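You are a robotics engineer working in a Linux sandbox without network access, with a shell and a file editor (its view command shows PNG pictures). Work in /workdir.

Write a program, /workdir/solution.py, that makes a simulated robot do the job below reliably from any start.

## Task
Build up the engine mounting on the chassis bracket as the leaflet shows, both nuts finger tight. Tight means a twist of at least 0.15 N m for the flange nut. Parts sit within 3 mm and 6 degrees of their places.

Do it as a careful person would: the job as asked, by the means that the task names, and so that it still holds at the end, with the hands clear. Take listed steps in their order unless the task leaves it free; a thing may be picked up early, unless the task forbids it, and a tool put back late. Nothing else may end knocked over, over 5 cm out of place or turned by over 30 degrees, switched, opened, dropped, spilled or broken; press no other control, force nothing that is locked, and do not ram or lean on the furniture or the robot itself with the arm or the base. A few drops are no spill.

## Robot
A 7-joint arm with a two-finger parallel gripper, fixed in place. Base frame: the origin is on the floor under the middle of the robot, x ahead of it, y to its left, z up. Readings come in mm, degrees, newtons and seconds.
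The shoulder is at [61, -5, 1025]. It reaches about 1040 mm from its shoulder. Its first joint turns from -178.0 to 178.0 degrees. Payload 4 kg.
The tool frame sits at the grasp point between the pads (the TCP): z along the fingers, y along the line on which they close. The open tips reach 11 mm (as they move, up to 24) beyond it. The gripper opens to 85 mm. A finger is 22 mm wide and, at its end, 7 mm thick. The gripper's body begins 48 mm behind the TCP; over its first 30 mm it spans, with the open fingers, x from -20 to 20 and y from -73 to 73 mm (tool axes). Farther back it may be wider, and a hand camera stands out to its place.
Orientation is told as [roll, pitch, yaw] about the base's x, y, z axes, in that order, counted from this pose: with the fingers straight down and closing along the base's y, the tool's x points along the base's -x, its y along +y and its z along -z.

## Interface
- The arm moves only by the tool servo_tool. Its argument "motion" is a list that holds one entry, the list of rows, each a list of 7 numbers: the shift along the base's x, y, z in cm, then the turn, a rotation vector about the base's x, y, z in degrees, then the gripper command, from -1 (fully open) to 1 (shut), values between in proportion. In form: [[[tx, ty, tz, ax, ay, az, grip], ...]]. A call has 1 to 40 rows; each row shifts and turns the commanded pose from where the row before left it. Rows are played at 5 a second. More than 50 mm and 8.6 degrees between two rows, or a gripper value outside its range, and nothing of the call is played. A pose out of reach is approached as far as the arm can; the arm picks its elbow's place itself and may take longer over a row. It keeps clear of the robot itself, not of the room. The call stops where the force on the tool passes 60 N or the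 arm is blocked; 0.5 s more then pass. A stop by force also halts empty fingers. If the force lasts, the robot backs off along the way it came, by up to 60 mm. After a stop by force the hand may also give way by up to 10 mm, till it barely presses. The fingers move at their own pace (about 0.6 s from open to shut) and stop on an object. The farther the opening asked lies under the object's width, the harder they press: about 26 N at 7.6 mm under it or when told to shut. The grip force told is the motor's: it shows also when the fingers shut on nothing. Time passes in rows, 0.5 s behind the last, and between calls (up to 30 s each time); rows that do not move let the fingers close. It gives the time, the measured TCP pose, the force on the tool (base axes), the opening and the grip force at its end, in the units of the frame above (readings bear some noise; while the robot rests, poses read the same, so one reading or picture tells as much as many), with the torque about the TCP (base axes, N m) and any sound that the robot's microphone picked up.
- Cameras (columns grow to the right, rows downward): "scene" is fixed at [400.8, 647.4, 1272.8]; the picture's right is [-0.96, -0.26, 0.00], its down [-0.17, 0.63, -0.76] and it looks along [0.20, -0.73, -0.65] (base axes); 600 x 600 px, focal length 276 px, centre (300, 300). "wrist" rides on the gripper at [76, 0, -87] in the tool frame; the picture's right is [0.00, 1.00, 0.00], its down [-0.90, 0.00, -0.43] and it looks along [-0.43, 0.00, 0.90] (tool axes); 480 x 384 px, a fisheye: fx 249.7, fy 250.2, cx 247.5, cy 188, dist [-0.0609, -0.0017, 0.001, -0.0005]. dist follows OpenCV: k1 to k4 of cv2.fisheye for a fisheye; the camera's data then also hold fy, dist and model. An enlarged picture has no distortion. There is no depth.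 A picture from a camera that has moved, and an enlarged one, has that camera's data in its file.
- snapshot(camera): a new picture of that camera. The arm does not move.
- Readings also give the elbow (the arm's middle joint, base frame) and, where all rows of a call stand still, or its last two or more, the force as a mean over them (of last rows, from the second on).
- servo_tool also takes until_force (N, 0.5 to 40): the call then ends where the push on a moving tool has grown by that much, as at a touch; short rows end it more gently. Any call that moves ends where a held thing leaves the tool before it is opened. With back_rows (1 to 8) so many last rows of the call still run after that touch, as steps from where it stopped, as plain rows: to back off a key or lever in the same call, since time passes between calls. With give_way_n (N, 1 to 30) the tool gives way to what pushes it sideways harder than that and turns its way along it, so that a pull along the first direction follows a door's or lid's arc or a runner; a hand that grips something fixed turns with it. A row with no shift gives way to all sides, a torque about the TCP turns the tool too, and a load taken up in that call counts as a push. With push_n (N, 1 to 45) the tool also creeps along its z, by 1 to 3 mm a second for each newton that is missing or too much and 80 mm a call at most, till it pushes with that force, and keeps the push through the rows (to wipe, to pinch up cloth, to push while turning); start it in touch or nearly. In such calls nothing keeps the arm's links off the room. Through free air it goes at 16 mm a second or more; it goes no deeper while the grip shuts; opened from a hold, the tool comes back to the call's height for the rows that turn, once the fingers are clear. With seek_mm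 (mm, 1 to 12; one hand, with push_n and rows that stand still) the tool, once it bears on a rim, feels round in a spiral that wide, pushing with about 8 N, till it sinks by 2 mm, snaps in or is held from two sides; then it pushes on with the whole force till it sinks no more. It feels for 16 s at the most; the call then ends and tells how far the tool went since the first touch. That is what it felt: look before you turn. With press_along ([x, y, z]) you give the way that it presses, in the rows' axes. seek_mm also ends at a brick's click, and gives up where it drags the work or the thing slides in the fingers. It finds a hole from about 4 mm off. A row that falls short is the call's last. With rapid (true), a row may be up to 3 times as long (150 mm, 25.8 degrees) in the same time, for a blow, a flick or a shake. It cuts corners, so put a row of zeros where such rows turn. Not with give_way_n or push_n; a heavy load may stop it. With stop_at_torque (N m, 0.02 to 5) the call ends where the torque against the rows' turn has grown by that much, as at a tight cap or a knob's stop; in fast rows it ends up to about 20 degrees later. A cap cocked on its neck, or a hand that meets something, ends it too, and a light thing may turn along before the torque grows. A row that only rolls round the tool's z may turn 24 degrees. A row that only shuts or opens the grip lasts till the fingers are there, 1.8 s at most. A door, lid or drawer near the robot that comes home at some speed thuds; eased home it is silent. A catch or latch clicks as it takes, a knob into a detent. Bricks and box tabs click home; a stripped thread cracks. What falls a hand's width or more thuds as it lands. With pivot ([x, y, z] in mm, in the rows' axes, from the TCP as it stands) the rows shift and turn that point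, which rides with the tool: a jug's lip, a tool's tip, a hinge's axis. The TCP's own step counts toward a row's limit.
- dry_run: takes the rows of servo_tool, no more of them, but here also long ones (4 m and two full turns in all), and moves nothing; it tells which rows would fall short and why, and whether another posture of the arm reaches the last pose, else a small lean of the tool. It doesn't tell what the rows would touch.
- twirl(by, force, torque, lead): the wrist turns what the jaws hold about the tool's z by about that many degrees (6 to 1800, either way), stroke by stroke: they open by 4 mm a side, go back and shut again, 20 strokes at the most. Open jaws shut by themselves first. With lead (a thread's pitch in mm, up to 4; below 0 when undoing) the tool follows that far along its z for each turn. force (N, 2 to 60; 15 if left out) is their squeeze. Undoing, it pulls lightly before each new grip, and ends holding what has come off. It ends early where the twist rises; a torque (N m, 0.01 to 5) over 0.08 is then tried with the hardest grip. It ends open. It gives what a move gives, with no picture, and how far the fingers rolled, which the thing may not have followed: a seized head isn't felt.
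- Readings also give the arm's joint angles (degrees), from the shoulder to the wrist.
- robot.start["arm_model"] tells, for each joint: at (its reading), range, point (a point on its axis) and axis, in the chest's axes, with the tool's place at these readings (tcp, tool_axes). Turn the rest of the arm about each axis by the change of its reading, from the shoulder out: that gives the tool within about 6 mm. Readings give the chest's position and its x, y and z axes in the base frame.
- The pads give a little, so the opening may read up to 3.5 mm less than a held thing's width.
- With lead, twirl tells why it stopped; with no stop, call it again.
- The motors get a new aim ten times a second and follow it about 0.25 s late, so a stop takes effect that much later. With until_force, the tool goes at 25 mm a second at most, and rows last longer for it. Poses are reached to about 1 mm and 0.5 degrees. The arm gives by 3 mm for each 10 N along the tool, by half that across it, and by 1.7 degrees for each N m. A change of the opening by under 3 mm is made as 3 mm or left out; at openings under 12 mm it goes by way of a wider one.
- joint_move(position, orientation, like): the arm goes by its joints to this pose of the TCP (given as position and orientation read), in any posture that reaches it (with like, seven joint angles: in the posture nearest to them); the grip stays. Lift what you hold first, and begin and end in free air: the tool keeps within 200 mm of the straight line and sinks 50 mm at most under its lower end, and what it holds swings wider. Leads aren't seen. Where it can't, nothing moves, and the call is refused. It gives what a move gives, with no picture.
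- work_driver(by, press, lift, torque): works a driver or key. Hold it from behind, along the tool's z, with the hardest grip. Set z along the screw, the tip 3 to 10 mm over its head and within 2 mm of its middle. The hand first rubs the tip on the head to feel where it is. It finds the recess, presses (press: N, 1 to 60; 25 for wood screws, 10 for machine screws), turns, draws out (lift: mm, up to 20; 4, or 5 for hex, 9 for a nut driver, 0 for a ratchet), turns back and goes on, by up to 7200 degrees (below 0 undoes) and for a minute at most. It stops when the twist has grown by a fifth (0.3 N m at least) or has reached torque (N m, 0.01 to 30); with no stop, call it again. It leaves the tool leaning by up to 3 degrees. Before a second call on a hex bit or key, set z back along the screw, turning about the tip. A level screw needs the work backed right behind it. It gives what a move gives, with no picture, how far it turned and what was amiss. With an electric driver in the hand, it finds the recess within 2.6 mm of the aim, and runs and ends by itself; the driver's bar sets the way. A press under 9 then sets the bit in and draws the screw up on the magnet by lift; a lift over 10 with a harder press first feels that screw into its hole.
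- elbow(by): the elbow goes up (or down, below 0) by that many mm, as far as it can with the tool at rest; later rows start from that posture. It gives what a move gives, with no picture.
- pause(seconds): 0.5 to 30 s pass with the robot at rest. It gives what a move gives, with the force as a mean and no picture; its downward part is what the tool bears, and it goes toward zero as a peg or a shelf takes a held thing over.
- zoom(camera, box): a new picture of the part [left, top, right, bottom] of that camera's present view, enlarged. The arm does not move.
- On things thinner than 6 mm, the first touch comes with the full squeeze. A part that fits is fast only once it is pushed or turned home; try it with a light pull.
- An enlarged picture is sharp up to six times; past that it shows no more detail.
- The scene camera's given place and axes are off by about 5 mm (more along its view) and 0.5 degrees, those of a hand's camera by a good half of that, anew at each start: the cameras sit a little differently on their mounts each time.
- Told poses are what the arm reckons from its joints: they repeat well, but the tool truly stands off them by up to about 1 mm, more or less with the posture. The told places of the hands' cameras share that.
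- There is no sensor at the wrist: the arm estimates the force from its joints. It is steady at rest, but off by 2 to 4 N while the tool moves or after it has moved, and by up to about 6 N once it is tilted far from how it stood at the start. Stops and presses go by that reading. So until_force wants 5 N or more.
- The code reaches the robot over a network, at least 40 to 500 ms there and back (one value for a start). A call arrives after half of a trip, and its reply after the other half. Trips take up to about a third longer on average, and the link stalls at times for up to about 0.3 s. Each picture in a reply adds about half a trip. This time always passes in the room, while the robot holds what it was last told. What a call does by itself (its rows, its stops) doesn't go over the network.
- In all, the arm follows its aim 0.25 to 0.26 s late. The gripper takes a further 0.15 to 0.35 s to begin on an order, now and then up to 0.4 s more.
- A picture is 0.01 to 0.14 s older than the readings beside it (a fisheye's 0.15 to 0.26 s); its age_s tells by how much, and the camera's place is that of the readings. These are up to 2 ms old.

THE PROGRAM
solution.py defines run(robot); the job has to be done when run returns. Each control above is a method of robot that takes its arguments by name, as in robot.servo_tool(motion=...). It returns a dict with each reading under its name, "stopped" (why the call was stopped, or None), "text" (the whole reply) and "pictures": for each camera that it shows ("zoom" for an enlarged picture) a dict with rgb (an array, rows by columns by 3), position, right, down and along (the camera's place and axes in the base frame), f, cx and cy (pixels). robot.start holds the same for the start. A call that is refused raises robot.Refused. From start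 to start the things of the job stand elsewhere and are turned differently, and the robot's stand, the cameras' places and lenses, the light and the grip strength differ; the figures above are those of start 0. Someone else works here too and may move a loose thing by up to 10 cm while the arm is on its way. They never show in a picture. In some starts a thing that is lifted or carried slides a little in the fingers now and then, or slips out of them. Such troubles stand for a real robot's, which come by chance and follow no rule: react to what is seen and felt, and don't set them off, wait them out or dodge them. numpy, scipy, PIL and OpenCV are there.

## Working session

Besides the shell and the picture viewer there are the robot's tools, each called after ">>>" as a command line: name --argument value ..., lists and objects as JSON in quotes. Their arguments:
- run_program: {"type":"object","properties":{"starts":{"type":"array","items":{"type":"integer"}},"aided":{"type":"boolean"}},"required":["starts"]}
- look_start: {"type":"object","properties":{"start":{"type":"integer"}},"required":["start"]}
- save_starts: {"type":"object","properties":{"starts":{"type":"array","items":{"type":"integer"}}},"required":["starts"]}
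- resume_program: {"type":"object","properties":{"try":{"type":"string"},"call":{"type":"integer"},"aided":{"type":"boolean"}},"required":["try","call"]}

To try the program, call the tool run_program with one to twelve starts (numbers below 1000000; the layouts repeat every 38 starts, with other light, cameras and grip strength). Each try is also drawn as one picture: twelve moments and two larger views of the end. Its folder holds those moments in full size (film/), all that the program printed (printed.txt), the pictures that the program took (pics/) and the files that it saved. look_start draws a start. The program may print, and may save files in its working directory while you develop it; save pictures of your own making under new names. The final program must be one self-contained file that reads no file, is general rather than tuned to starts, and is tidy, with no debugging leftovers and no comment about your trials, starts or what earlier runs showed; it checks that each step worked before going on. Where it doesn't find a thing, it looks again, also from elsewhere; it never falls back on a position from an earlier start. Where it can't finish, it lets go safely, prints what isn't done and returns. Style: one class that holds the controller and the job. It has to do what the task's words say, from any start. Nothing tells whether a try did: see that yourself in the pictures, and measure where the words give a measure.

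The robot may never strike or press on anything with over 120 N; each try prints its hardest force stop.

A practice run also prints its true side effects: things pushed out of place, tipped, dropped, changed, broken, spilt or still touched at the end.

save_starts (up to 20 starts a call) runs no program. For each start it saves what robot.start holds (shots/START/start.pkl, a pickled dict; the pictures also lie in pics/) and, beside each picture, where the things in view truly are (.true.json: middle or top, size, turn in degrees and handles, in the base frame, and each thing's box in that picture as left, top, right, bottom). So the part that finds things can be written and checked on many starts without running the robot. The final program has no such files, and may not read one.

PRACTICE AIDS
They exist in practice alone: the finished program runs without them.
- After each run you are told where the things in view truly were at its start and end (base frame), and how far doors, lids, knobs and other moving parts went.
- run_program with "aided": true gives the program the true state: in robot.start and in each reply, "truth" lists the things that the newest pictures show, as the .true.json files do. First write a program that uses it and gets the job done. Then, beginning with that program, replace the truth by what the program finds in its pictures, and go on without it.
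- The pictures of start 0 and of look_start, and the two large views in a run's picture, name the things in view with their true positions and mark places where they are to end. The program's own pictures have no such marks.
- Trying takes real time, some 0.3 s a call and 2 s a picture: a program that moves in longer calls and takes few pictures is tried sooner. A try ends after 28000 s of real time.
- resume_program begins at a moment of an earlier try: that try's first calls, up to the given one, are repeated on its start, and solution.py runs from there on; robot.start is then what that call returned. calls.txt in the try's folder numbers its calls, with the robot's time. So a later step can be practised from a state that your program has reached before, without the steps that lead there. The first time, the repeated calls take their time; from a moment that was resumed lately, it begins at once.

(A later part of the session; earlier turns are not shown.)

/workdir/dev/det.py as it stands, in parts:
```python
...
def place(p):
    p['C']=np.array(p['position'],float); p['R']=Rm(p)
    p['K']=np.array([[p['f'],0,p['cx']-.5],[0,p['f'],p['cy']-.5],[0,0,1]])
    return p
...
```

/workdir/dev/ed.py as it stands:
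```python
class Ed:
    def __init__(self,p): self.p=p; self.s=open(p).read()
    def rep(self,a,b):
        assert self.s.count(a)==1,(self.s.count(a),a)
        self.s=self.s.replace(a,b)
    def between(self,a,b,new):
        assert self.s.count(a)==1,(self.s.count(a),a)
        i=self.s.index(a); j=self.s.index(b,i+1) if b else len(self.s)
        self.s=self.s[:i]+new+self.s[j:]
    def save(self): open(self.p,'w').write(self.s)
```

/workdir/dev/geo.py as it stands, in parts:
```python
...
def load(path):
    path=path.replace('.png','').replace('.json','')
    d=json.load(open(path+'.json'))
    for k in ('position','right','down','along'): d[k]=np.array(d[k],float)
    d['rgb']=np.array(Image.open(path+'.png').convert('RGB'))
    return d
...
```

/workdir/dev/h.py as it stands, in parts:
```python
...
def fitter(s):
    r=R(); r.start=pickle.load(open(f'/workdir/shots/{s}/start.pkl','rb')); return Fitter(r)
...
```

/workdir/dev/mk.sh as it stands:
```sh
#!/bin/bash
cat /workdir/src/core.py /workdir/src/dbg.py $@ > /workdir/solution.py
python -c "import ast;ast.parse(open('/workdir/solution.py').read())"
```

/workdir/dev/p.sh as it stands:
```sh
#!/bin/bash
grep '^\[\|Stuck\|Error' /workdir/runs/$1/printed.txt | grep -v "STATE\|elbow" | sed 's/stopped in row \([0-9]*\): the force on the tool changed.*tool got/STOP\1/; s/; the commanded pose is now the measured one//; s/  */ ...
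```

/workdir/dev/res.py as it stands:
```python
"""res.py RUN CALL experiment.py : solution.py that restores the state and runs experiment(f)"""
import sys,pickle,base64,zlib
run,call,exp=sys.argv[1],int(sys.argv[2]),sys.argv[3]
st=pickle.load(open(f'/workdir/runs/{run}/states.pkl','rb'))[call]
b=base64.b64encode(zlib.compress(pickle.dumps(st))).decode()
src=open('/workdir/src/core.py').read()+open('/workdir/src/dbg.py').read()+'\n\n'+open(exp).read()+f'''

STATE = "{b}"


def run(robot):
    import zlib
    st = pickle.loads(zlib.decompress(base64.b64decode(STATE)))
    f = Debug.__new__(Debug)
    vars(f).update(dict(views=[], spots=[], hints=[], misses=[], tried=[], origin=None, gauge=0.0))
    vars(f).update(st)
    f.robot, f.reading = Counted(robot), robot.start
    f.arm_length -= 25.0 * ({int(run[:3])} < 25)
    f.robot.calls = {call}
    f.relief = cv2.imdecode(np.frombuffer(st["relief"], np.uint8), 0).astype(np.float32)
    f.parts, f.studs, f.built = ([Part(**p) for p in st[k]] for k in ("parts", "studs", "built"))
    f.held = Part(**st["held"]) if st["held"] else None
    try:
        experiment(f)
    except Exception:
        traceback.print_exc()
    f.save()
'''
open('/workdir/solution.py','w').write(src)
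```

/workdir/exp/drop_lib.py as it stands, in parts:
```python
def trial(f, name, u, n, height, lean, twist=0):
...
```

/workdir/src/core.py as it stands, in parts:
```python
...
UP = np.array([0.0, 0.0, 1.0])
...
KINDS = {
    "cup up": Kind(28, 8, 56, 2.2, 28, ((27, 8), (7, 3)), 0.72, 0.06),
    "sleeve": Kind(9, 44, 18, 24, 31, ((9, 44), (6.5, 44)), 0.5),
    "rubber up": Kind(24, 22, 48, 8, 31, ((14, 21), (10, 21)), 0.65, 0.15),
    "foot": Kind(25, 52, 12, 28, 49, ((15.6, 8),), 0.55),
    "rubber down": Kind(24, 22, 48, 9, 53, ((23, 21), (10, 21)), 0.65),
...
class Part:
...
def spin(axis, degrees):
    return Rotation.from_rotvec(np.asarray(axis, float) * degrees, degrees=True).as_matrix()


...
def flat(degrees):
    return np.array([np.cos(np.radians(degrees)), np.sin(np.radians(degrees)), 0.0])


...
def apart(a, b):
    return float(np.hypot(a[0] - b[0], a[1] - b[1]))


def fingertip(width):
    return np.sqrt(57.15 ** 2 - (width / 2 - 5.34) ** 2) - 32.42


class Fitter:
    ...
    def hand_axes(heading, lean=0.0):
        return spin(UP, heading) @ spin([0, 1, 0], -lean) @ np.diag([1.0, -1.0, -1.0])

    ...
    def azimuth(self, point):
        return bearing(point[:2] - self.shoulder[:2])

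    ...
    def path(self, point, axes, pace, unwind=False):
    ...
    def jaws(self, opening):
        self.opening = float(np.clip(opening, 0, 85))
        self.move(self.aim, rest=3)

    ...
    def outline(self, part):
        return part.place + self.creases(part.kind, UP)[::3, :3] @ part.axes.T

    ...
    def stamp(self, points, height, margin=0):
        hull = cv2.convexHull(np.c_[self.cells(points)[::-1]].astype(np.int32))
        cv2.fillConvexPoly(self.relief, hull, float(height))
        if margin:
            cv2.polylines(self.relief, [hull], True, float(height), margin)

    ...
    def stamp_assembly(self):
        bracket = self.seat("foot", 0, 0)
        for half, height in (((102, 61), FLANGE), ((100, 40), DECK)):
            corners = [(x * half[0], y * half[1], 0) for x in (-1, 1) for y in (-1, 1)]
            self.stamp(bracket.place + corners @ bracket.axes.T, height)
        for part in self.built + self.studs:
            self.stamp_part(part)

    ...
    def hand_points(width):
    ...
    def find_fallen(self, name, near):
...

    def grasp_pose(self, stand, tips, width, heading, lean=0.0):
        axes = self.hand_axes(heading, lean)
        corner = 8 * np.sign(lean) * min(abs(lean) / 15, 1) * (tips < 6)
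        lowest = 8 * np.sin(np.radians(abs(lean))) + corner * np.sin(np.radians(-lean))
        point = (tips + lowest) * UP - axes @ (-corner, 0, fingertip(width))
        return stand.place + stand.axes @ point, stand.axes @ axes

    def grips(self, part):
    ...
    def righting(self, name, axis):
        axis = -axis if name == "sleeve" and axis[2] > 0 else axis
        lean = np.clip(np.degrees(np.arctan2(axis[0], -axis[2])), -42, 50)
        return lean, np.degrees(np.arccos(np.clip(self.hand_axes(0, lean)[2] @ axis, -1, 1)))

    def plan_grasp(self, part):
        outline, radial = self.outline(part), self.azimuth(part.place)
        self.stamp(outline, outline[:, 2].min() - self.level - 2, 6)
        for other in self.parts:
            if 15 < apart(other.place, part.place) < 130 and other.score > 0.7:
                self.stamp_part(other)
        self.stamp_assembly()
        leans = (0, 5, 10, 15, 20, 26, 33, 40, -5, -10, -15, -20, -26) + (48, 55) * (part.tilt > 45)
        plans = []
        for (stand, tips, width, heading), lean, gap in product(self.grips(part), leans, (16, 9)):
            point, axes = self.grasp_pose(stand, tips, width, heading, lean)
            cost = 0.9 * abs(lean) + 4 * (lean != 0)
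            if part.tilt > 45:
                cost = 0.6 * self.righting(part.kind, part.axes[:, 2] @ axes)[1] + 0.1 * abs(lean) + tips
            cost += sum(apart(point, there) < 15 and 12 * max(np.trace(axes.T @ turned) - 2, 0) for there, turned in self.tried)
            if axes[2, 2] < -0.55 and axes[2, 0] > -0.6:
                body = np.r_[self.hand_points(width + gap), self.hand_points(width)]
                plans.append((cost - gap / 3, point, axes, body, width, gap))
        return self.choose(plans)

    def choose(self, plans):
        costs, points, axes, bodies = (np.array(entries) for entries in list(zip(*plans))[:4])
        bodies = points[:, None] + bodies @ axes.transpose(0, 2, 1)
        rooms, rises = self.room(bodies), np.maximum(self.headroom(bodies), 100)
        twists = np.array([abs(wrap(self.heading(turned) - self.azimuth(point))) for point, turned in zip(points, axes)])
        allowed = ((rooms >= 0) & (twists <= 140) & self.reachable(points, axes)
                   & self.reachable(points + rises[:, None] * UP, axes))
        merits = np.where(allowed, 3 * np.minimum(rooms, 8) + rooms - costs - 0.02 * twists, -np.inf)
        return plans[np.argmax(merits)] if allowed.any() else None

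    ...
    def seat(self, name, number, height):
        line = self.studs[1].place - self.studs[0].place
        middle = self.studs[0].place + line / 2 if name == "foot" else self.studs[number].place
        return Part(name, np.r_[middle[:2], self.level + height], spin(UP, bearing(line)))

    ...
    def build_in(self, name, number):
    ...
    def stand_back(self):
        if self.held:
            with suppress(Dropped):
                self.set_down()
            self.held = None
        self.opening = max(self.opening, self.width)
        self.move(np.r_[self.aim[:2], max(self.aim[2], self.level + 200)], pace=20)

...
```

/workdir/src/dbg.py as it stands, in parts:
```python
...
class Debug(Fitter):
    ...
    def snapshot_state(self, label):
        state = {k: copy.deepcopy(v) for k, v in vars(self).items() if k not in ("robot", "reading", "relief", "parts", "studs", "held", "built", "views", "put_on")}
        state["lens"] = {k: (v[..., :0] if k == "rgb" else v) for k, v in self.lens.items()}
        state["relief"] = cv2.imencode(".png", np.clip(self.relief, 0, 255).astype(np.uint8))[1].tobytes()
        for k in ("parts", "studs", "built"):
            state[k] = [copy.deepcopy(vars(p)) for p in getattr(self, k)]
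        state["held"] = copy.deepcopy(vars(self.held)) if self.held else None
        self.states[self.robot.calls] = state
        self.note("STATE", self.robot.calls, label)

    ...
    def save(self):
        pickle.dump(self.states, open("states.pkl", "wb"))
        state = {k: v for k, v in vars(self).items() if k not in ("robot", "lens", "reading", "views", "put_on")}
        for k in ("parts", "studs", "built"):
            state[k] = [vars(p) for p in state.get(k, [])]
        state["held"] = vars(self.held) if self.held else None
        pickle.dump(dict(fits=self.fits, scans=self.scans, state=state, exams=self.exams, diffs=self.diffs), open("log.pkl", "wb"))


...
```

```bash
cd /workdir; cat dev/h.py; python - <<'E'
import sys; sys.path.insert(0,'dev')
from ed import Ed
e=Ed('src/core.py')
e.rep('''        self.opening = max(self.opening, self.width)
''','''        self.opening = float(np.clip(self.width, self.opening, 85))
''')
e.between('''        leans = (0, 5, 10, 15, 20, 26, 33, 40, -5, -10, -15, -20, -26)''','''    def choose(self, plans):''','''        for shifts, gaps in (((0,), (16, 9)), ((-7, 0, 7), (5,))):
            plan = self.choose(list(self.grasps(part, shifts, gaps)))
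            if plan:
                return plan
        return None

    def grasps(self, part, shifts, gaps):
        leans = (0, 5, 10, 15, 20, 26, 33, 40, -5, -10, -15, -20, -26) + (48, 55) * (part.tilt > 45)
        for (stand, tips, width, heading), lean, shift, gap in product(self.grips(part), leans, shifts, gaps):
            point, axes = self.grasp_pose(stand, tips, width, heading, lean)
            point += shift * stand.axes @ flat(heading)
            cost = 0.9 * abs(lean) + 4 * (lean != 0)
            if part.tilt > 45:
                cost = 0.6 * self.righting(part.kind, part.axes[:, 2] @ axes)[1] + 0.1 * abs(lean) + tips
            cost += sum(apart(point, there) < 15 and 12 * max(np.trace(axes.T @ turned) - 2, 0) for there, turned in self.tried)
            if axes[2, 2] < -0.55 and axes[2, 0] > -0.6:
                body = np.r_[self.hand_points(width + gap), self.hand_points(width)]
                yield cost + abs(shift) - gap / 3, point, axes, body, width, gap

''')
e.rep("        outline, radial = self.outline(part), self.azimuth(part.place)\n","        outline = self.outline(part)\n")
e.save()
E
cat > dev/cover.py <<'E'
from h import *
import time,copy
import core
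from core import *
L=pickle.load(open('/workdir/runs/025_start10/log.pkl','rb'))
f=fitter(10); st=L['state']
for k,v in st.items():
    if k in('parts','studs','built'): setattr(f,k,[Part(**p) for p in v])
    elif k!='held': setattr(f,k,v)
f.tried=[]; base=f.relief.copy(); built=f.built
def test(name,nb,u,v,h,tilt=0,head=0):
    f.relief=base.copy(); f.built=built[:nb]
    b=f.seat('foot',0,0)
    f.stamp(b.place+[(x*110,y*70,0) for x in(-1,1) for y in(-1,1)]@b.axes.T,0)
    ax=b.axes@spin(UP,head)@spin([0,1,0],tilt)
    p=Part(name,b.place+b.axes@(u,v,0)-KINDS[name].height/2*ax[:,2],ax,0.8)
    p.place[2]+=f.level+h-f.outline(p)[:,2].min()
    t=time.time(); r=f.plan_grasp(p)
    print(name,(u,v,h,tilt,head),None if r is None else (round(r[0]),r[4],r[5],round(np.degrees(np.arccos(-r[2][2,2])))),round(time.time()-t,1))
for s in(1,-1):
    for u,v in((22,19),(0,19),(10,19),(16,22)): test('nut',12,u,s*v,57)
    test('nut',12,0,s*17,57,100,0);test('nut',12,0,s*17,57,100,90)
    for u,v in((0,38),(20,38),(58,38),(90,30)): test('nut',12,u,s*v,28)
    for u,v in((0,53),(58,53)): test('nut',12,u,s*v,6);test('nut',12,u,s*v,6,100,0);test('nut',12,u,s*v,6,180,0)
    test('sleeve',3,0,s*49,6,90,0);test('sleeve',3,58,s*49,6,90,0);test('sleeve',3,0,s*70,0,90,0)
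test('sleeve',3,20,0,28,90,90);test('sleeve',3,0,0,28,90,0);test('sleeve',3,43,0,31,0,0);test('sleeve',3,-43,0,31,0,0)
test('nut',12,113,0,0);test('nut',12,111,0,0,100,90);test('nut',12,58+18,0,78)
E
cd dev; python cover.py
```

```text
import sys,pickle,time,numpy as np,cv2
sys.path.insert(0,'/workdir/dev'); sys.path.insert(0,'/workdir/src')
from geo import montage
import core
from core import *
np.set_printoptions(suppress=True,linewidth=200,precision=2)
STARTS=(0,1,2,3,4,5,6,12,14,15,19)
class R: pass
def fitter(s):
    r=R(); r.start=pickle.load(open(f'/workdir/shots/{s}/start.pkl','rb')); return Fitter(r)
def survey(s,cal=True):
    f=fitter(s); L=pickle.load(open(f'/workdir/runs/010_start{s}/log.pkl','rb'))
    f.middle,f.inward=L['middle'],L['inward']; f.level=f.middle[2]
    P=[p for pair in L['pairs'] for side in pair for p in side]; low=[p for side in L['low'] for p in side]
    if cal:
        x=pickle.load(open('/workdir/dev/cal.pkl','rb'))[s]; f.mount_error,f.level=x[:6],x[6]; f.middle[2]=f.level
        for p in P+low: f.place_camera(p,f.mount_error)
    return f,L,P,low
def draw(f,kind,place,axes,p,size=240,r=42,label=''):
    pts,_=f.visible_creases(kind,place,axes,p)
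    mid=place+axes[:,2]*{'sleeve':25,'stud':45,'foot':15}.get(kind,8)
    c=f.project(p,mid); k=size/(2*r*p['K'][0,0]/np.linalg.norm(mid-p['eye']))
    M=np.array([[k,0,size/2-k*c[0]],[0,k,size/2-k*c[1]]])
    im=cv2.warpAffine(p['rgb'],M,(size,size),flags=cv2.INTER_CUBIC)
    for q in f.project(p,place+pts@axes.T)@M[:,:2].T+M[:,2]: cv2.circle(im,tuple(np.round(q*8).astype(int)),4,(255,0,255),-1,cv2.LINE_AA,3)
    cv2.putText(im,label,(2,14),0,0.45,(0,255,0),1)
    return im
nut (22, 19, 57, 0, 0) (45, 21, 5, 40) 1.0
nut (0, 19, 57, 0, 0) (35, 21, 16, 40) 0.4
nut (10, 19, 57, 0, 0) (10, 21, 9, 10) 0.4
nut (16, 22, 57, 0, 0) (18, 21, 5, 10) 1.0
nut (0, 17, 57, 100, 0) (70, 14, 5, 55) 0.3
nut (0, 17, 57, 100, 90) (18, 21, 5, 55) 0.3
nut (0, 38, 28, 0, 0) (17, 21, 16, 20) 0.4
nut (20, 38, 28, 0, 0) (12, 21, 16, 15) 0.4
nut (58, 38, 28, 0, 0) (22, 21, 16, 26) 0.4
nut (90, 30, 28, 0, 0) (12, 21, 16, 15) 0.4
nut (0, 53, 6, 0, 0) (-5, 21, 16, 0) 0.4
nut (0, 53, 6, 100, 0) (58, 14, 16, 5) 0.1
nut (0, 53, 6, 180, 0) (57, 21, 16, 55) 0.5
nut (58, 53, 6, 0, 0) (-5, 21, 16, 0) 0.4
nut (58, 53, 6, 100, 0) (58, 14, 16, 5) 0.1
nut (58, 53, 6, 180, 0) (57, 21, 16, 55) 0.5
sleeve (0, 49, 6, 90, 0) (55, 44, 9, 15) 0.1
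sleeve (58, 49, 6, 90, 0) (53, 44, 16, 15) 0.1
sleeve (0, 70, 0, 90, 0) (58, 44, 16, 40) 0.1
nut (22, -19, 57, 0, 0) None 1.0
nut (0, -19, 57, 0, 0) (18, 21, 5, 10) 0.9
nut (10, -19, 57, 0, 0) (5, 21, 5, 0) 0.9
nut (16, -22, 57, 0, 0) (5, 21, 5, 0) 0.9
nut (0, -17, 57, 100, 0) None 0.3
nut (0, -17, 57, 100, 90) None 0.3
nut (0, -38, 28, 0, 0) (-3, 21, 9, 0) 0.4
nut (20, -38, 28, 0, 0) (12, 21, 16, 15) 0.4
nut (58, -38, 28, 0, 0) (23, 21, 5, 15) 0.9
nut (90, -30, 28, 0, 0) (8, 21, 16, 10) 0.4
nut (0, -53, 6, 0, 0) (-5, 21, 16, 0) 0.3
nut (0, -53, 6, 100, 0) (59, 14, 16, 5) 0.1
nut (0, -53, 6, 180, 0) (75, 21, 16, 10) 0.4
nut (58, -53, 6, 0, 0) (-5, 21, 16, 0) 0.4
nut (58, -53, 6, 100, 0) (56, 14, 16, 5) 0.1
nut (58, -53, 6, 180, 0) (72, 21, 16, 15) 0.4
sleeve (0, -49, 6, 90, 0) (55, 44, 9, 15) 0.1
sleeve (58, -49, 6, 90, 0) (55, 44, 9, 15) 0.1
sleeve (0, -70, 0, 90, 0) (55, 44, 16, 10) 0.1
sleeve (20, 0, 28, 90, 90) (55, 44, 16, 10) 0.1
sleeve (0, 0, 28, 90, 0) (14, 18, 16, 20) 0.1
sleeve (43, 0, 31, 0, 0) (18, 18, 5, 10) 0.9
sleeve (-43, 0, 31, 0, 0) (33, 18, 5, 26) 0.9
nut (113, 0, 0, 0, 0) (12, 21, 16, 15) 0.4
nut (111, 0, 0, 100, 90) (70, 14, 5, 55) 0.3
nut (76, 0, 78, 0, 0) (-5, 21, 16, 0) 0.4
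```

```bash
cd /workdir; grep STATE runs/025_start10/printed.txt | tail -3; ls runs/025_start10; grep -n "" runs/025_start10/calls.txt | sed -n '770,800p' | cut -c1-120; dev/p.sh 025_start10 | grep -A3 "TRIAL nut 1"
```

```text
[1428] STATE 981 before put_on nut
[1660] STATE 1033 look_for nut
[1690] STATE 1055 before drop
calls.txt
film
film.png
log.pkl
pics
printed.txt
solution.py
states.pkl
770:770 1127.7 s servo_tool
771:771 1127.8 s zoom
772:772 1128.9 s servo_tool
773:773 1131.1 s servo_tool
774:774 1131.2 s zoom
775:775 1146.2 s servo_tool
776:776 1148.1 s servo_tool
777:777 1148.2 s zoom
778:778 1148.3 s zoom
779:779 1148.5 s zoom
780:780 1150.1 s servo_tool
781:781 1150.2 s zoom
782:782 1150.4 s zoom
783:783 1150.5 s zoom
784:784 1155.3 s servo_tool
785:785 1158.1 s servo_tool
786:786 1158.2 s zoom
787:787 1159.4 s servo_tool
788:788 1161.6 s servo_tool
789:789 1163.0 s servo_tool
790:790 1164.4 s servo_tool
791:791 1165.8 s servo_tool
792:792 1167.2 s servo_tool
793:793 1169.0 s servo_tool
794:794 1169.1 s zoom
795:795 1170.5 s servo_tool
796:796 1171.6 s servo_tool
797:797 1175.0 s servo_tool
798:798 1176.6 s servo_tool
799:799 1176.7 s zoom
800:800 1178.3 s servo_tool
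[1682] TRIAL nut 1 -35 -20 110
[1682] route 23 bow 30.75 top 145.81
[1692] DROPPED nut [-28.02 6.68 141.92]
[1695] fit64 nut 0.04 shift [0.31 0.29 1.4 ]  w 69.9
```

```bash
cd /workdir; grep -n "" runs/025_start10/calls.txt | sed -n '1054,1058p' | cut -c1-120; cat > exp/tmp.py <<'E'
def experiment(f):
    try:
        f.jaws(f.width + 25)
    except Dropped:
        f.held = None
    f.hints = [np.array([558.7, 243.2, 784])]
    f.views = [((f.middle - 20 * f.sideways - 50 * f.inward, 370, 0), None)]
    f.look_for = lambda name: f.find_fallen(name, f.hints[0])
    f.build_in("nut", 1)
    f.stand_back()
E
python dev/res.py 025_start10 1055 exp/tmp.py
```

```text
1054:1054 1688.7 s servo_tool
1055:1055 1690.1 s servo_tool
1056:1056 1691.9 s servo_tool
1057:1057 1693.7 s servo_tool
1058:1058 1695.1 s servo_tool
```

>>> resume_program --try "025_start10" --call 1055

```text
start 10: the program crashed; ended at 2070 s after 250 calls; force stops 0; side effects: none; picture: runs/026_start10/film.png
truly, at the start (base frame, mm): 
truly, at the end (base frame, mm): rubber cushion middle [546.0, 282.0, 762.0], turned -89.0 degrees; rubber cushion middle [546.0, 282.0, 784.0], turned 149.0 degrees; cup washer middle [628.0, 199.0, 794.0], turned 2.0 degrees; cup washer middle [547.0, 282.0, 752.0], turned -74.0 degrees; rubber cushion middle [629.0, 200.0, 784.0], turned 8.0 degrees; cup washer middle [546.0, 282.0, 794.0], turned 65.0 degrees; engine arm middle [588.0, 241.0, 795.0], turned -45.0 degrees; flange nut middle [558.0, 243.0, 784.0], turned -83.0 degrees; flange nut middle [628.0, 199.0, 805.0], turned -24.0 degrees; chassis bracket middle [587.0, 240.0, 764.0], turned -45.0 degrees; tile chip middle [507.0, 370.0, 724.0], turned -3.0 degrees;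 pebble middle [505.0, 419.0, 724.0], turned -58.0 degrees; rusty mount middle [772.0, -65.0, 789.0], turned 45.0 degrees; grease nipple middle [282.0, 445.0, 753.0], turned -135.0 degrees; dust cap middle [227.0, 390.0, 742.0], turned -135.0 degrees; pebble middle [653.0, 512.0, 725.0], turned 8.0 degrees
xam3 nut [558.84 243.09 783.58] -> [558.65 243.24 783.63] tilt 0.14 score 0.77 cpu 11.35
[1820] detect 
[1820] FAIL no plan nut [558.66 243.24 776.63] 0.14
[1834] exam4 nut [558.65 243.24 783.63] -> [558.56 243.09 783.68] tilt 0.47 score 0.77 cpu 12.59
[1852] detect 
[1852] FAIL no plan nut [558.59 243.14 776.68] 0.47
[1867] exam5 nut [558.56 243.09 783.68] -> [558.62 243.32 783.82] tilt 0.7 score 0.74 cpu 11.67
[1884] detect 
[1884] FAIL no plan nut [558.7  243.28 776.82] 0.7
[1898] exam6 nut [558.62 243.32 783.82] -> [558.75 243.13 784.16] tilt 0.59 score 0.77 cpu 12.01
[1916] detect 
[1916] FAIL no plan nut [558.79 243.19 777.16] 0.59
[1930] exam7 nut [558.75 243.13 784.16] -> [558.72 243.18 784.17] tilt 0.78 score 0.77 cpu 10.11
[1946] detect 
[1946] FAIL no plan nut [558.81 243.2  777.17] 0.78
[1960] exam8 nut [558.72 243.18 784.17] -> [558.63 243.13 783.96] tilt 0.8 score 0.78 cpu 10.02
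[1976] detect 
[1976] FAIL no plan nut [558.73 243.14 776.96] 0.8
[1991] exam9 nut [558.63 243.13 783.96] -> [558.54 242.96 784.28] tilt 0.54 score 0.73 cpu 9.99
[2006] detect 
[2006] FAIL no plan nut [558.6  242.96 777.28] 0.54
[2022] exam10 nut [558.54 242.96 784.28] -> [558.83 243.05 783.92] tilt 0.52 score 0.77 cpu 12.18
[2039] detect 
[2039] FAIL no plan nut [558.89 243.08 776.92] 0.52
[2054] exam11 nut [558.83 243.05 783.92] -> [558.69 243.13 783.78] tilt 0.57 score 0.78 cpu 10.87
[2070] detect 
[2070] FAIL no plan nut [558.76 243.15 776.78] 0.57
Traceback (most recent call last):
  File "solution.py", line 1362, in run
    experiment(f)
    ~~~~~~~~~~^^^
  File "solution.py", line 1342, in experiment
    f.build_in("nut", 1)
    ~~~~~~~~~~^^^^^^^^^^
  File "solution.py", line 1124, in build_in
    raise Stuck(f"the {name} could not be put in")
<run_path>.Stuck: the nut could not be put in
Traceback (most recent call last):
  File "solution.py", line 1365, in run
    f.save()
    ~~~~~~^^
  File "solution.py", line 1319, in save
    pickle.dump(dict(fits=self.fits, scans=self.scans, state=state, exams=self.exams, diffs=self.diffs), open("log.pkl", "wb"))
    ~~~~~~~~~~~^^^^^^^^^^^^^^^^^^^^^^^^^^^^^^^^^^^^^^^^^^^^^^^^^^^^^^^^^^^^^^^^^^^^^^^^^^^^^^^^^^^^^^^^^^^^^^^^^^^^^^^^^^^^^^^^
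AttributeError: Can't get local object 'experiment.<locals>.<lambda>'
```

```bash
cd /workdir/dev; cat > cover2.py <<'E'
exec(open('cover.py').read().split('for s in(1,-1)')[0])
import core
def variant(shifts,gaps,dtips):
    def plan(self,part):
        outline = self.outline(part)
        self.stamp(outline, outline[:, 2].min() - self.level - 2, 6)
        self.stamp_assembly()
        g=Fitter.grips
        self.grips=lambda p:[(a,t+d,w,h) for a,t,w,h in g(self,p) for d in dtips]
        return self.choose(list(self.grasps(part, shifts, gaps)))
    Fitter.plan_grasp=plan
    print('==',shifts,gaps,dtips)
    for s in(1,-1):
        for u,v in((22.3,18.5),(23,17.5),(20,18.5),(0,18.5)): test('nut',12,u,s*v,57)
        test('nut',12,0,s*18.5,57,100,0);test('nut',12,0,s*14,57,100,90)
variant((-8,-4,0,4,8),(5,),(0,))
variant((-8,-4,0,4,8),(5,),(3,))
variant((-10,-5,0,5,10),(4,),(0,3))
E
python cover2.py
```

```text
== (-8, -4, 0, 4, 8) (5,) (0,)
nut (22.3, 18.5, 57, 0, 0) (46, 21, 5, 40) 0.9
nut (23, 17.5, 57, 0, 0) None 0.8
nut (20, 18.5, 57, 0, 0) (46, 21, 5, 40) 0.8
nut (0, 18.5, 57, 0, 0) (19, 21, 5, 10) 0.8
nut (0, 18.5, 57, 100, 0) (71, 14, 5, 55) 0.2
nut (0, 14, 57, 100, 90) (16, 21, 5, 55) 0.2
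nut (22.3, -18.5, 57, 0, 0) None 0.8
nut (23, -17.5, 57, 0, 0) None 0.8
nut (20, -18.5, 57, 0, 0) None 0.8
nut (0, -18.5, 57, 0, 0) (19, 21, 5, 10) 0.8
nut (0, -18.5, 57, 100, 0) (67, 14, 5, 5) 0.2
nut (0, -14, 57, 100, 90) None 0.2
== (-8, -4, 0, 4, 8) (5,) (3,)
nut (22.3, 18.5, 57, 0, 0) (46, 21, 5, 40) 0.8
nut (23, 17.5, 57, 0, 0) (46, 21, 5, 40) 0.8
nut (20, 18.5, 57, 0, 0) (46, 21, 5, 40) 0.8
nut (0, 18.5, 57, 0, 0) (19, 21, 5, 10) 0.8
nut (0, 18.5, 57, 100, 0) (74, 14, 5, 55) 0.2
nut (0, 14, 57, 100, 90) (22, 21, 5, 55) 0.2
nut (22.3, -18.5, 57, 0, 0) None 0.8
nut (23, -17.5, 57, 0, 0) None 0.8
nut (20, -18.5, 57, 0, 0) None 0.8
nut (0, -18.5, 57, 0, 0) (19, 21, 5, 10) 0.8
nut (0, -18.5, 57, 100, 0) (73, 14, 5, 10) 0.2
nut (0, -14, 57, 100, 90) (57, 21, 5, 10) 0.2
== (-10, -5, 0, 5, 10) (4,) (0, 3)
nut (22.3, 18.5, 57, 0, 0) (26, 21, 4, 15) 1.7
nut (23, 17.5, 57, 0, 0) (49, 21, 4, 40) 1.5
nut (20, 18.5, 57, 0, 0) (26, 21, 4, 15) 1.5
nut (0, 18.5, 57, 0, 0) (22, 21, 4, 10) 1.7
nut (0, 18.5, 57, 100, 0) (76, 14, 4, 55) 0.4
nut (0, 14, 57, 100, 90) (24, 21, 4, 55) 0.4
nut (22.3, -18.5, 57, 0, 0) None 1.7
nut (23, -17.5, 57, 0, 0) (26, 21, 4, 15) 1.5
nut (20, -18.5, 57, 0, 0) (26, 21, 4, 15) 1.5
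nut (0, -18.5, 57, 0, 0) (22, 21, 4, 10) 1.6
nut (0, -18.5, 57, 100, 0) (75, 14, 4, 10) 0.4
nut (0, -14, 57, 100, 90) (59, 21, 4, 10) 0.4
```

```bash
cd /workdir; python - <<'E'
import sys; sys.path.insert(0,'dev')
from ed import Ed
e=Ed('src/core.py')
e.between('''        for shifts, gaps in (((0,), (16, 9)), ((-7, 0, 7), (5,))):''','''            cost = 0.9 * abs(lean) + 4 * (lean != 0)''','''        return (self.choose(list(self.grasps(part, (16, 9), [(0, 0)])))
                or self.choose(list(self.grasps(part, (4,), product((-10, -5, 0, 5, 10), (0, 3))))))

    def grasps(self, part, gaps, offsets):
        leans = (0, 5, 10, 15, 20, 26, 33, 40, -5, -10, -15, -20, -26) + (48, 55) * (part.tilt > 45)
        for (stand, tips, width, heading), lean, gap, (shift, lift) in product(self.grips(part), leans, gaps, offsets):
            point, axes = self.grasp_pose(stand, tips, width, heading, lean)
            point += stand.axes @ (shift * flat(heading) + lift * UP)
''')
e.rep("yield cost + abs(shift) - gap / 3,","yield cost + 2 * abs(shift) + 2 * lift - gap / 3,")
e.save()
e=Ed('src/dbg.py')
e.rep('''("robot", "lens", "reading", "views", "put_on")}''','''("robot", "lens", "reading", "views", "put_on", "look_for")}''')
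e.rep('''"built", "views", "put_on")}''','''"built", "views", "put_on", "look_for")}''')
e.save()
E
python dev/res.py 025_start10 1055 exp/tmp.py
```

```text
(no output)
```

>>> resume_program --try "025_start10" --call 1055

```text
start 10: the program ran to its end; ended at 2340 s after 387 calls; force stops 0; side effects: none; picture: runs/027_start10/film.png
truly, at the start (base frame, mm): 
truly, at the end (base frame, mm): cup washer middle [629.0, 200.0, 752.0], turned -128.0 degrees; rubber cushion middle [546.0, 282.0, 762.0], turned -89.0 degrees; rubber cushion middle [546.0, 282.0, 784.0], turned 149.0 degrees; cup washer middle [628.0, 199.0, 794.0], turned 2.0 degrees; cup washer middle [547.0, 282.0, 752.0], turned -74.0 degrees; rubber cushion middle [629.0, 200.0, 784.0], turned 8.0 degrees; cup washer middle [546.0, 282.0, 794.0], turned 66.0 degrees; engine arm middle [588.0, 241.0, 795.0], turned -45.0 degrees; flange nut middle [559.0, 247.0, 784.0], turned -110.0 degrees; flange nut middle [628.0, 199.0, 805.0], turned -24.0 degrees; chassis bracket middle [587.0, 240.0, 764.0], turned -45.0 degrees; tile chip middle [507.0, 370.0, 724.0], turned -3.0 degrees; pebble middle [505.0, 419.0, 724.0], turned -58.0 degrees; pebble middle [653.0, 512.0, 725.0], turned 8.0 degrees; rusty mount middle [772.0, -65.0, 789.0], turned 45.0 degrees; grease nipple middle [282.0, 445.0, 753.0], turned -135.0 degrees
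2012]   jaws 25 24.8 0.1 [0.6, -2.6, -0.1]
[2028] exam6 nut [558.99 246.31 783.92] -> [558.79 246.2  783.98] tilt 0.59 score 0.78 cpu 11.74
[2045] detect 
[2045] plan nut [558.86 246.21 776.98] tilt 0.59 reach 556 twist 43 (40, 21, 4)
[2054]   fit6 nut 0.78 shift [ 0.09 -0.06  0.08] turn [0. 0. 0.] w 25.2
[2066]   jaws 0 0.0 29.3 [0.0, -2.5, -1.3]
[2067]   jaws 25 24.8 0.0 [0.1, -2.3, -1.4]
[2084] exam7 nut [558.79 246.2  783.98] -> [558.98 246.41 783.81] tilt 0.72 score 0.76 cpu 11.83
[2100] detect 
[2100] plan nut [559.05 246.46 776.81] tilt 0.72 reach 556 twist 32 (41, 21, 4)
[2110]   fit7 nut 0.77 shift [-0.03 -0.03 -0.03] turn [0. 0. 0.] w 25.2
[2121]   jaws 0 0.0 27.5 [0.4, -3.4, -0.2]
[2123]   jaws 25 24.8 0.0 [0.4, -3.3, -0.2]
[2139] exam8 nut [558.98 246.41 783.81] -> [559.06 246.44 783.63] tilt 0.59 score 0.78 cpu 12.04
[2156] detect 
[2156] plan nut [559.13 246.44 776.63] tilt 0.59 reach 556 twist 33 (40, 21, 4)
[2165]   fit8 nut 0.77 shift [-0.05  0.01 -0.04] turn [0. 0. 0.] w 24.8
[2173]   jaws 0 0.0 30.4 [0.0, -1.4, -0.3]
[2175]   jaws 25 24.8 0.1 [0.0, -1.4, -0.4]
[2191] exam9 nut [559.06 246.44 783.63] -> [558.97 246.46 783.88] tilt 0.65 score 0.79 cpu 11.51
[2208] detect 
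[2208] plan nut [559.03 246.52 776.88] tilt 0.65 reach 556 twist 36 (41, 21, 4)
[2217]   fit9 nut 0.78 shift [0.18 0.13 0.15] turn [0. 0. 0.] w 25.2
[2228]   jaws 0 0.0 29.2 [-0.1, -2.0, -0.2]
[2230]   jaws 25 24.8 0.0 [-0.1, -2.0, -0.1]
[2246] exam10 nut [558.97 246.46 783.88] -> [559.03 246.55 783.72] tilt 0.79 score 0.75 cpu 11.7
[2263] detect 
[2263] plan nut [559.11 246.61 776.72] tilt 0.79 reach 556 twist 35 (41, 21, 4)
[2272]   fit10 nut 0.78 shift [-0.11  0.16 -0.09] turn [0. 0. 0.] w 24.8
[2283]   jaws 0 0.0 29.9 [-0.1, -0.3, 0.2]
[2285]   jaws 25 24.8 0.1 [0.0, -0.3, 0.1]
[2301] exam11 nut [559.03 246.55 783.72] -> [558.91 246.55 783.58] tilt 0.53 score 0.77 cpu 11.21
[2318] detect 
[2318] plan nut [558.93 246.61 776.58] tilt 0.53 reach 556 twist 36 (41, 21, 4)
[2327]   fit11 nut 0.79 shift [-0.    0.22 -0.  ] turn [0. 0. 0.] w 24.8
[2336]   jaws 0 0.0 30.4 [-0.5, -2.1, 0.9]
[2338]   jaws 25 24.8 0.1 [-0.4, -2.3, 0.8]
Traceback (most recent call last):
  File "solution.py", line 1359, in run
    experiment(f)
    ~~~~~~~~~~^^^
  File "solution.py", line 1339, in experiment
    f.build_in("nut", 1)
    ~~~~~~~~~~^^^^^^^^^^
  File "solution.py", line 1121, in build_in
    raise Stuck(f"the {name} could not be put in")
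<run_path>.Stuck: the nut could not be put in
```

```bash
cd /workdir; python - <<'E'
import sys; sys.path.insert(0,'dev')
from ed import Ed
e=Ed('src/core.py')
e.between('''    def grasp_pose(self, stand''','''        return stand.place + stand.axes @ point''','''    def grasp_pose(self, stand, tips, width, heading, lean=0.0, corner=None):
        axes = self.hand_axes(heading, lean)
        if corner is None:
            corner = 8 * np.clip(lean / 15, -1, 1) * (tips < 6)
            tips += 8 * abs(axes[2, 0]) - corner * axes[2, 0]
        point = tips * UP - axes @ (-corner, 0, fingertip(width))
''')
e.between('''        return (self.choose(list(self.grasps(part, (16, 9), [(0, 0)])))''','''            cost = 0.9 * abs(lean) + 4 * (lean != 0)''','''        return (self.choose(list(self.grasps(part, (16, 9), (None,))))
                or self.choose(list(self.grasps(part, (4,), (-9, -5, 0, 5, 9)))))

    def grasps(self, part, gaps, corners):
        leans = (0, 5, 10, 15, 20, 26, 33, 40, -5, -10, -15, -20, -26) + (48, 55) * (part.tilt > 45)
        for (stand, tips, width, heading), lean, gap, corner in product(self.grips(part), leans, gaps, corners):
            point, axes = self.grasp_pose(stand, tips + 1.5 * (corner is not None), width, heading, lean, corner)
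''')
e.rep("yield cost + 2 * abs(shift) + 2 * lift - gap / 3,","yield cost + 2 * abs(corner or 0) - gap / 3,")
e.save()
E
cd dev; cat > cover2.py <<'E'
exec(open('cover.py').read().split('for s in(1,-1)')[0])
print(f.hand_axes(0,30))
for s in(1,-1):
    for u,v in((22.3,18.5),(23,17.5),(24.5,16),(20,18.5),(0,18.5)): test('nut',12,u,s*v,57)
    test('nut',12,0,s*18.5,57,100,0);test('nut',12,0,s*14,57,100,90)
E
python cover2.py
```

```text
[[ 0.87  0.    0.5 ]
 [ 0.   -1.    0.  ]
 [ 0.5   0.   -0.87]]
nut (22.3, 18.5, 57, 0, 0) None 1.5
nut (23, 17.5, 57, 0, 0) None 1.3
nut (24.5, 16, 57, 0, 0) None 1.3
nut (20, 18.5, 57, 0, 0) (39, 21, 4, 20) 1.2
nut (0, 18.5, 57, 0, 0) (30, 21, 4, 10) 1.2
nut (0, 18.5, 57, 100, 0) (81, 14, 4, 10) 0.4
nut (0, 14, 57, 100, 90) (46, 21, 4, 15) 0.4
nut (22.3, -18.5, 57, 0, 0) None 1.4
nut (23, -17.5, 57, 0, 0) None 1.2
nut (24.5, -16, 57, 0, 0) None 1.2
nut (20, -18.5, 57, 0, 0) None 1.2
nut (0, -18.5, 57, 0, 0) (30, 21, 4, 10) 1.3
nut (0, -18.5, 57, 100, 0) (80, 14, 4, 10) 0.4
nut (0, -14, 57, 100, 90) (61, 21, 4, 10) 0.4
```

```bash
cd /workdir; cat > exp/flip2.py <<'E'


def forced(f, lean):
    real = f.plan_grasp

    def plan(part):
        del f.plan_grasp
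        real(part)
        k = KINDS[part.kind]
        body = np.r_[f.hand_points(k.width + 12), f.hand_points(k.width)]
        return f.choose([(0, *f.grasp_pose(part, min(k.tips, 4), k.width, h, lean), body, k.width, 12) for h in range(0, 360, 10)])
    f.plan_grasp = plan


def experiment(f):
    for name, u, n in (("nut", 120, -70), ("cup up", 120, -70), ("cup down", 120, -70)):
        forced(f, 55)
        trial(f, name, u, n, 62, -78, 90)
    print(" " * 2500)
    print(f.summary)
E
cat exp/drop_lib.py exp/flip2.py > exp/tmp.py; python dev/res.py 020_start2 65 exp/tmp.py; dev/p.sh 020_start2 300 | grep detect | head -1
```

```text
[67] detect cup_down(-251,70)0.97 cup_down(255,-42)0.93 cup_up(-166,-130)0.84 cup_up(-47,144)0.83 rubber_up(-184,150)0.77 rubber_up(175,128)0.75 foot(-14,-101)0.85 rubber_down(204,-131)0.84 rubber_down(-238,-140)0.77 nut(240,32)0.74 nut(-232,-67)0.72 sleeve(-135,48)0.64 sleeve(81,95)0.60
```

>>> resume_program --try "020_start2" --call 65

```text
start 2: the program crashed; ended at 850 s after 486 calls; force stops 0; side effects: none; picture: runs/028_start2/film.png
truly, at the start (base frame, mm): 
truly, at the end (base frame, mm): 
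                                                                                                                                                                                                                                                                                                                                                                                                                                                                                                                                                                                                                                                                                                                                                                                                                                                                                                                                                                                                                                                                                                                                                                                                                                                                                                                                                                                                                                                                                                                                                                                                                                                                                                                                                                                                                                                                                                                                                    
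["ok nut [180, 'miss', 179, 'miss', 180, 102, 0]", 'ok cup up [180, 0]', 'ok cup down [0]']
Traceback (most recent call last):
  File "solution.py", line 1423, in run
    f.save()
    ~~~~~~^^
  File "solution.py", line 1311, in save
    pickle.dump(self.states, open("states.pkl", "wb"))
    ~~~~~~~~~~~^^^^^^^^^^^^^^^^^^^^^^^^^^^^^^^^^^^^^^^
AttributeError: Can't get local object 'forced.<locals>.plan'
```

```bash
cd /workdir; dev/p.sh 028_start2 200 | grep -v "detect\|route" | head -90
```

```text
[67] TRIAL nut 120 -70 62 -78
[105] plan nut [613.95 51.13 719.73] tilt 0.0 reach 557 twist 4 (0, 21, 16)
[115] fit0 nut 0.71 shift [ 0.06 -0.05 0.08]  w 33.3
[124] jaws 0 22.1 41.1 [3.3, 1.2, -0.8]
[124] fit1 nut 0.73 shift [-0.12 0.04 -0.17]  w 22.1
[135] short [515.35 -45.28 781.04] [515.8 -50.7 791.1] None [48.7, 79.7, 42.5, 79.9, 18.7, 72.4, 48.7] [-0.4, -7.5, 21.7]
[136] short [515.8 -50.7 823.43] [515.9 -46.1 813.3] None [49.5, 80.1, 43.3, 78.6, 20.4, 76.6, 49.2] [2.3, -1.9, -6.2]
[140] short [515.35 -45.28 781.04] [515.4 -49.6 790.8] None [48.8, 79.8, 42.6, 79.8, 18.5, 72.7, 48.7] [-0.6, -7.8, 21.3]
[142] jaws 52.1 52.7 0.1 [-1.4, -6.5, 22.2]
[144] short [515.4 -49.6 993.68] [515.4 -45.2 983.2] None [52.5, 62.4, 49.4, 83.1, 28.3, 82.8, 59.7] [2.1, -1.5, -6.5]
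[156] changes0 [477. -93. 728. 186.] [538. 68. 728. 135.]
[174] exam0 nut [476.72 -93.47 728. ] -> [475.77 -94.85 726.79] tilt 179.74 score 0.84 cpu 10.79
[190] plan nut [475.78 -94.82 733.79] tilt 179.74 reach 425 twist -109 (55, 21, 16)
[202] fit2 nut 0.88 shift [ 0.24 -0.44 0.34]  w 36.7
[211] jaws 0 0.0 33.1 [0.5, -0.5, -2.3]
[213] jaws 37 36.7 0.2 [0.4, -0.4, -2.3]
[231] exam1 nut [475.77 -94.85 726.79] -> [ 462.08 -112.05 727.25] tilt 179.31 score 0.81 cpu 10.65
[247] plan nut [ 462.16 -112.07 734.25] tilt 179.31 reach 416 twist -51 (55, 21, 16)
[258] fit3 nut 0.84 shift [0.31 0.15 0.44]  w 37.7
[269] short [453.75 -93.27 746.89] [453. -92.8 749.3] stopped in row 2: the held thing left the tool [63.7, 76.0, 53.8, 129.3, 47.4, 1.4, -149.7] [2.5, -0.5, -2.8]
[269] jaws 0 0.0 32.6 [2.5, -0.5, -2.8]
[271] jaws 37 36.7 0.0 [2.5, -0.9, -3.7]
[288] exam2 nut [ 462.08 -112.05 727.25] -> [ 468.08 -119.16 726.84] tilt 179.71 score 0.84 cpu 11.31
[304] plan nut [ 468.06 -119.13 733.84] tilt 179.71 reach 424 twist -66 (40, 21, 16)
[314] fit4 nut 0.9 shift [ 0.37 -0.42 0.32]  w 37.7
[325] jaws 0 23.1 41.1 [0.6, 0.3, -1.5]
[325] fit5 nut 0.85 shift [-0.37 -0.64 -0.32]  w 23.1
[328] fit6 nut 0.71 shift [-0.18 0.35 0.65] turn [-0.11 1.39 -0. ] w 23.1
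[328] set_down [599.52 33.5 750.21] lean -42.0 tilt 99.15
[339] jaws 36.1 36.0 0.1 [0.0, 2.8, 0.7]
[358] exam3 nut [614.03 53.21 730.97] -> [615.46 51.77 730.6 ] tilt 101.7 score 0.6 cpu 9.65
[376] plan nut [611.22 46.38 732.02] tilt 101.7 reach 554 twist 46 (-26, 21, 16)
[384] fit7 nut 0.64 shift [-0.24 -0.13 0.12] turn [-0.01 -0. -0.02] w 36.7
[393] jaws 0 23.1 40.5 [-0.2, 1.8, -0.4]
[393] fit8 nut 0.46 shift [ 0.12 -0.13 -0.06] turn [0.34 0. 0.71] w 23.1
[396] fit9 nut 0.71 shift [0.02 0.02 1.37] turn [-0.54 7.02 0. ] w 23.1
[396] set_down [597.68 49.29 743.13] lean 50.0 tilt 18.78
[406] jaws 36.1 36.0 0.1 [3.5, 2.9, 0.5]
[423] exam4 nut [614.93 52.96 735.57] -> [606.99 52.08 727.43] tilt 0.44 score 0.7 cpu 12.81
[444] plan nut [606.94 52.05 720.43] tilt 0.44 reach 550 twist -39 (0, 21, 16)
[453] fit10 nut 0.65 shift [-0. -0.25 -0. ]  w 37.1
[464] jaws 0 18.7 40.1 [1.6, 1.0, 0.2]
[464] fit11 nut 0.65 shift [0.37 0.56 0. ]  w 18.7
[467] fit12 nut 0.69 shift [-1.34 -0.13 1.29] turn [ 0. -1.95 0. ] w 18.7
[467] fit13 nut 0.71 shift [-2.01 -0.13 2.11] turn [ 0.1 -2.31 0. ] w 18.7
[467] fit14 nut 0.71 shift [-2.08 -0.13 2.2 ] turn [ 0.11 -2.32 0. ] w 18.7
[467] set_down [613.8 50.91 752.4 ] lean 1.74 tilt 0.0
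[475] jaws 31.7 32.0 0.1 [-0.8, 1.1, 2.6]
[478] TRIAL cup up 120 -70 62 -78
[490] plan cup up [ 452.51 -354.39 719.73] tilt 0.0 reach 525 twist -8 (0, 56, 16)
[501] fit15 cup up 0.97 shift [0.21 0.12 0.31]  w 68.0
[512] jaws 0 55.8 40.4 [3.2, 1.3, 0.2]
[512] fit16 cup up 0.96 shift [-0.07 0.23 -0.1 ]  w 55.8
[526] short [514.93 -47.75 778.88] [514.6 -52.5 789.1] None [53.4, 84.4, 53.6, 80.5, 6.9, 70.0, 58.4] [-2.8, -8.4, 21.2]
[528] short [514.6 -52.5 822.6] [514.5 -47.5 811.4] None [54.3, 85.1, 54.5, 79.2, 9.3, 73.9, 58.3] [0.9, -1.2, -4.1]
[532] short [514.93 -47.75 778.88] [514.6 -52.7 789.7] None [53.4, 84.4, 53.3, 80.5, 7.4, 70.1, 58.1] [0.1, -6.5, 20.9]
[534] jaws 85.8 85.3 0.0 [-2.2, -6.9, 23.1]
[536] short [514.6 -52.7 993.68] [514.2 -47.7 983.3] None [57.3, 68.2, 62.3, 83.7, 18.5, 78.7, 68.6] [3.9, -0.5, -5.1]
[548] changes1 [515. -42. 728. 378.] [539. 71. 728. 145.] [ 466. -351. 720. 22.]
[568] exam5 cup up [515. -41.74 727.95] -> [516.97 -37.21 723.69] tilt 179.98 score 0.94 cpu 13.32
[586] plan cup up [516.97 -37.21 727.69] tilt 179.98 reach 458 twist -133 (55, 56, 16)
[601] fit17 cup up 0.95 shift [ 0.09 -0.46 0.13]  w 72.4
[612] jaws 0 54.1 40.9 [-0.8, 0.5, -0.3]
[612] fit18 cup up 0.93 shift [-0.11 0.93 -0.16]  w 54.1
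[615] fit19 cup up 0.91 shift [-0.14 0.09 0.11] turn [-0.13 0.15 -0. ] w 54.1
[615] set_down [ 445.61 -369.05 761.43] lean -29.4 tilt 95.97
[628] jaws 67.1 67.3 0.0 [-0.4, 2.1, 0.3]
[645] exam6 cup up [ 452.41 -354.16 748.14] -> [ 426.4 -378.54 723.8 ] tilt 0.21 score 0.91 cpu 15.54
[666] plan cup up [ 426.39 -378.53 719.8 ] tilt 0.21 reach 523 twist 21 (-5, 56, 9)
[675] fit20 cup up 0.87 shift [-0.11 0.17 0.01]  w 64.9
[686] jaws 0 56.1 40.8 [-0.1, 2.1, 3.1]
[686] fit21 cup up 0.79 shift [ 0.21 -0.16 -0.02]  w 56.1
[688] fit22 cup up 0.83 shift [ 0.05 -0.37 -0.1 ] turn [ 0.04 0.18 -0. ] w 56.1
[688] set_down [ 452.2 -354.65 743.24] lean -5.27 tilt 0.0
[697] jaws 69.1 69.7 0.1 [0.1, -0.1, 2.1]
[700] TRIAL cup down 120 -70 62 -78
[712] plan cup down [ 652.45 -439.13 719.73] tilt 0.0 reach 734 twist -4 (10, 55, 16)
[722] fit23 cup down 0.97 shift [ 0.27 -0.15 0.38]  w 66.3
[732] jaws 0 54.1 40.5 [1.8, 2.7, 2.4]
[732] fit24 cup down 0.96 shift [ 0.52 -0.31 0.74]  w 54.1
[748] short [514.88 -46.99 779.12] [514.3 -51.9 790.8] None [56.4, 88.9, 61.5, 80.3, -1.4, 70.3, 65.4] [-1.3, -6.9, 21.6]
[749] short [514.3 -51.9 823.79] [514.7 -46.9 813.6] None [57.1, 89.2, 62.4, 79.1, 1.3, 73.8, 65.2] [3.4, -1.1, -6.6]
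[754] short [514.88 -46.99 779.12] [514.3 -51.9 789.8] None [56.4, 88.6, 61.4, 80.7, -1.6, 69.8, 65.4] [-2.6, -8.8, 23.7]
[755] jaws 84.1 84.7 0.1 [-2.0, -9.9, 23.8]
[757] short [514.3 -51.9 993.68] [514.5 -47.2 983.5] None [60.2, 73.3, 71.6, 84.2, 10.2, 76.4, 76.3] [1.6, -1.6, -6.6]
[770] changes2 [521. 32. 728. 772.] [543. 98. 728. 39.]
[789] exam7 cup down [521.31 31.58 728.01] -> [505.47 13.29 723.77] tilt 0.18 score 0.95 cpu 13.01
[808] plan cup down [505.48 13.29 719.77] tilt 0.18 reach 446 twist -3 (0, 55, 9)
[817] fit25 cup down 0.92 shift [ 0.34 -0.13 0. ]  w 64.9
[828] jaws 0 53.7 40.2 [-0.1, 0.3, 0.0]
```

```bash
cd /workdir; python - <<'E'
import sys; sys.path.insert(0,'dev')
from ed import Ed
e=Ed('src/core.py')
e.between('''        if corner is None:
            corner = 8''','''        point = tips * UP - axes @''','''        if corner is None:
            sag = 8 * abs(axes[2, 0])
            extra = min(sag, 0.3 * tips)
            corner, tips = (sag - extra) / (axes[2, 0] or 1), tips + extra
''')
e.save()
e=Ed('src/dbg.py')
e.rep('''"views", "put_on", "look_for")}
        state["lens"]''','''"views") and not callable(v)}
        state["lens"]''')
e.rep('''"views", "put_on", "look_for")}''','''"views") and not callable(v)}''')
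e.save()
E
dev/mk.sh; grep -n "def grasp_pose" -A9 src/core.py
```

```text
847:    def grasp_pose(self, stand, tips, width, heading, lean=0.0, corner=None):
848-        axes = self.hand_axes(heading, lean)
849-        if corner is None:
850-            sag = 8 * abs(axes[2, 0])
851-            extra = min(sag, 0.3 * tips)
852-            corner, tips = (sag - extra) / (axes[2, 0] or 1), tips + extra
853-        point = tips * UP - axes @ (-corner, 0, fingertip(width))
854-        return stand.place + stand.axes @ point, stand.axes @ axes
855-
856-    def grips(self, part):
```

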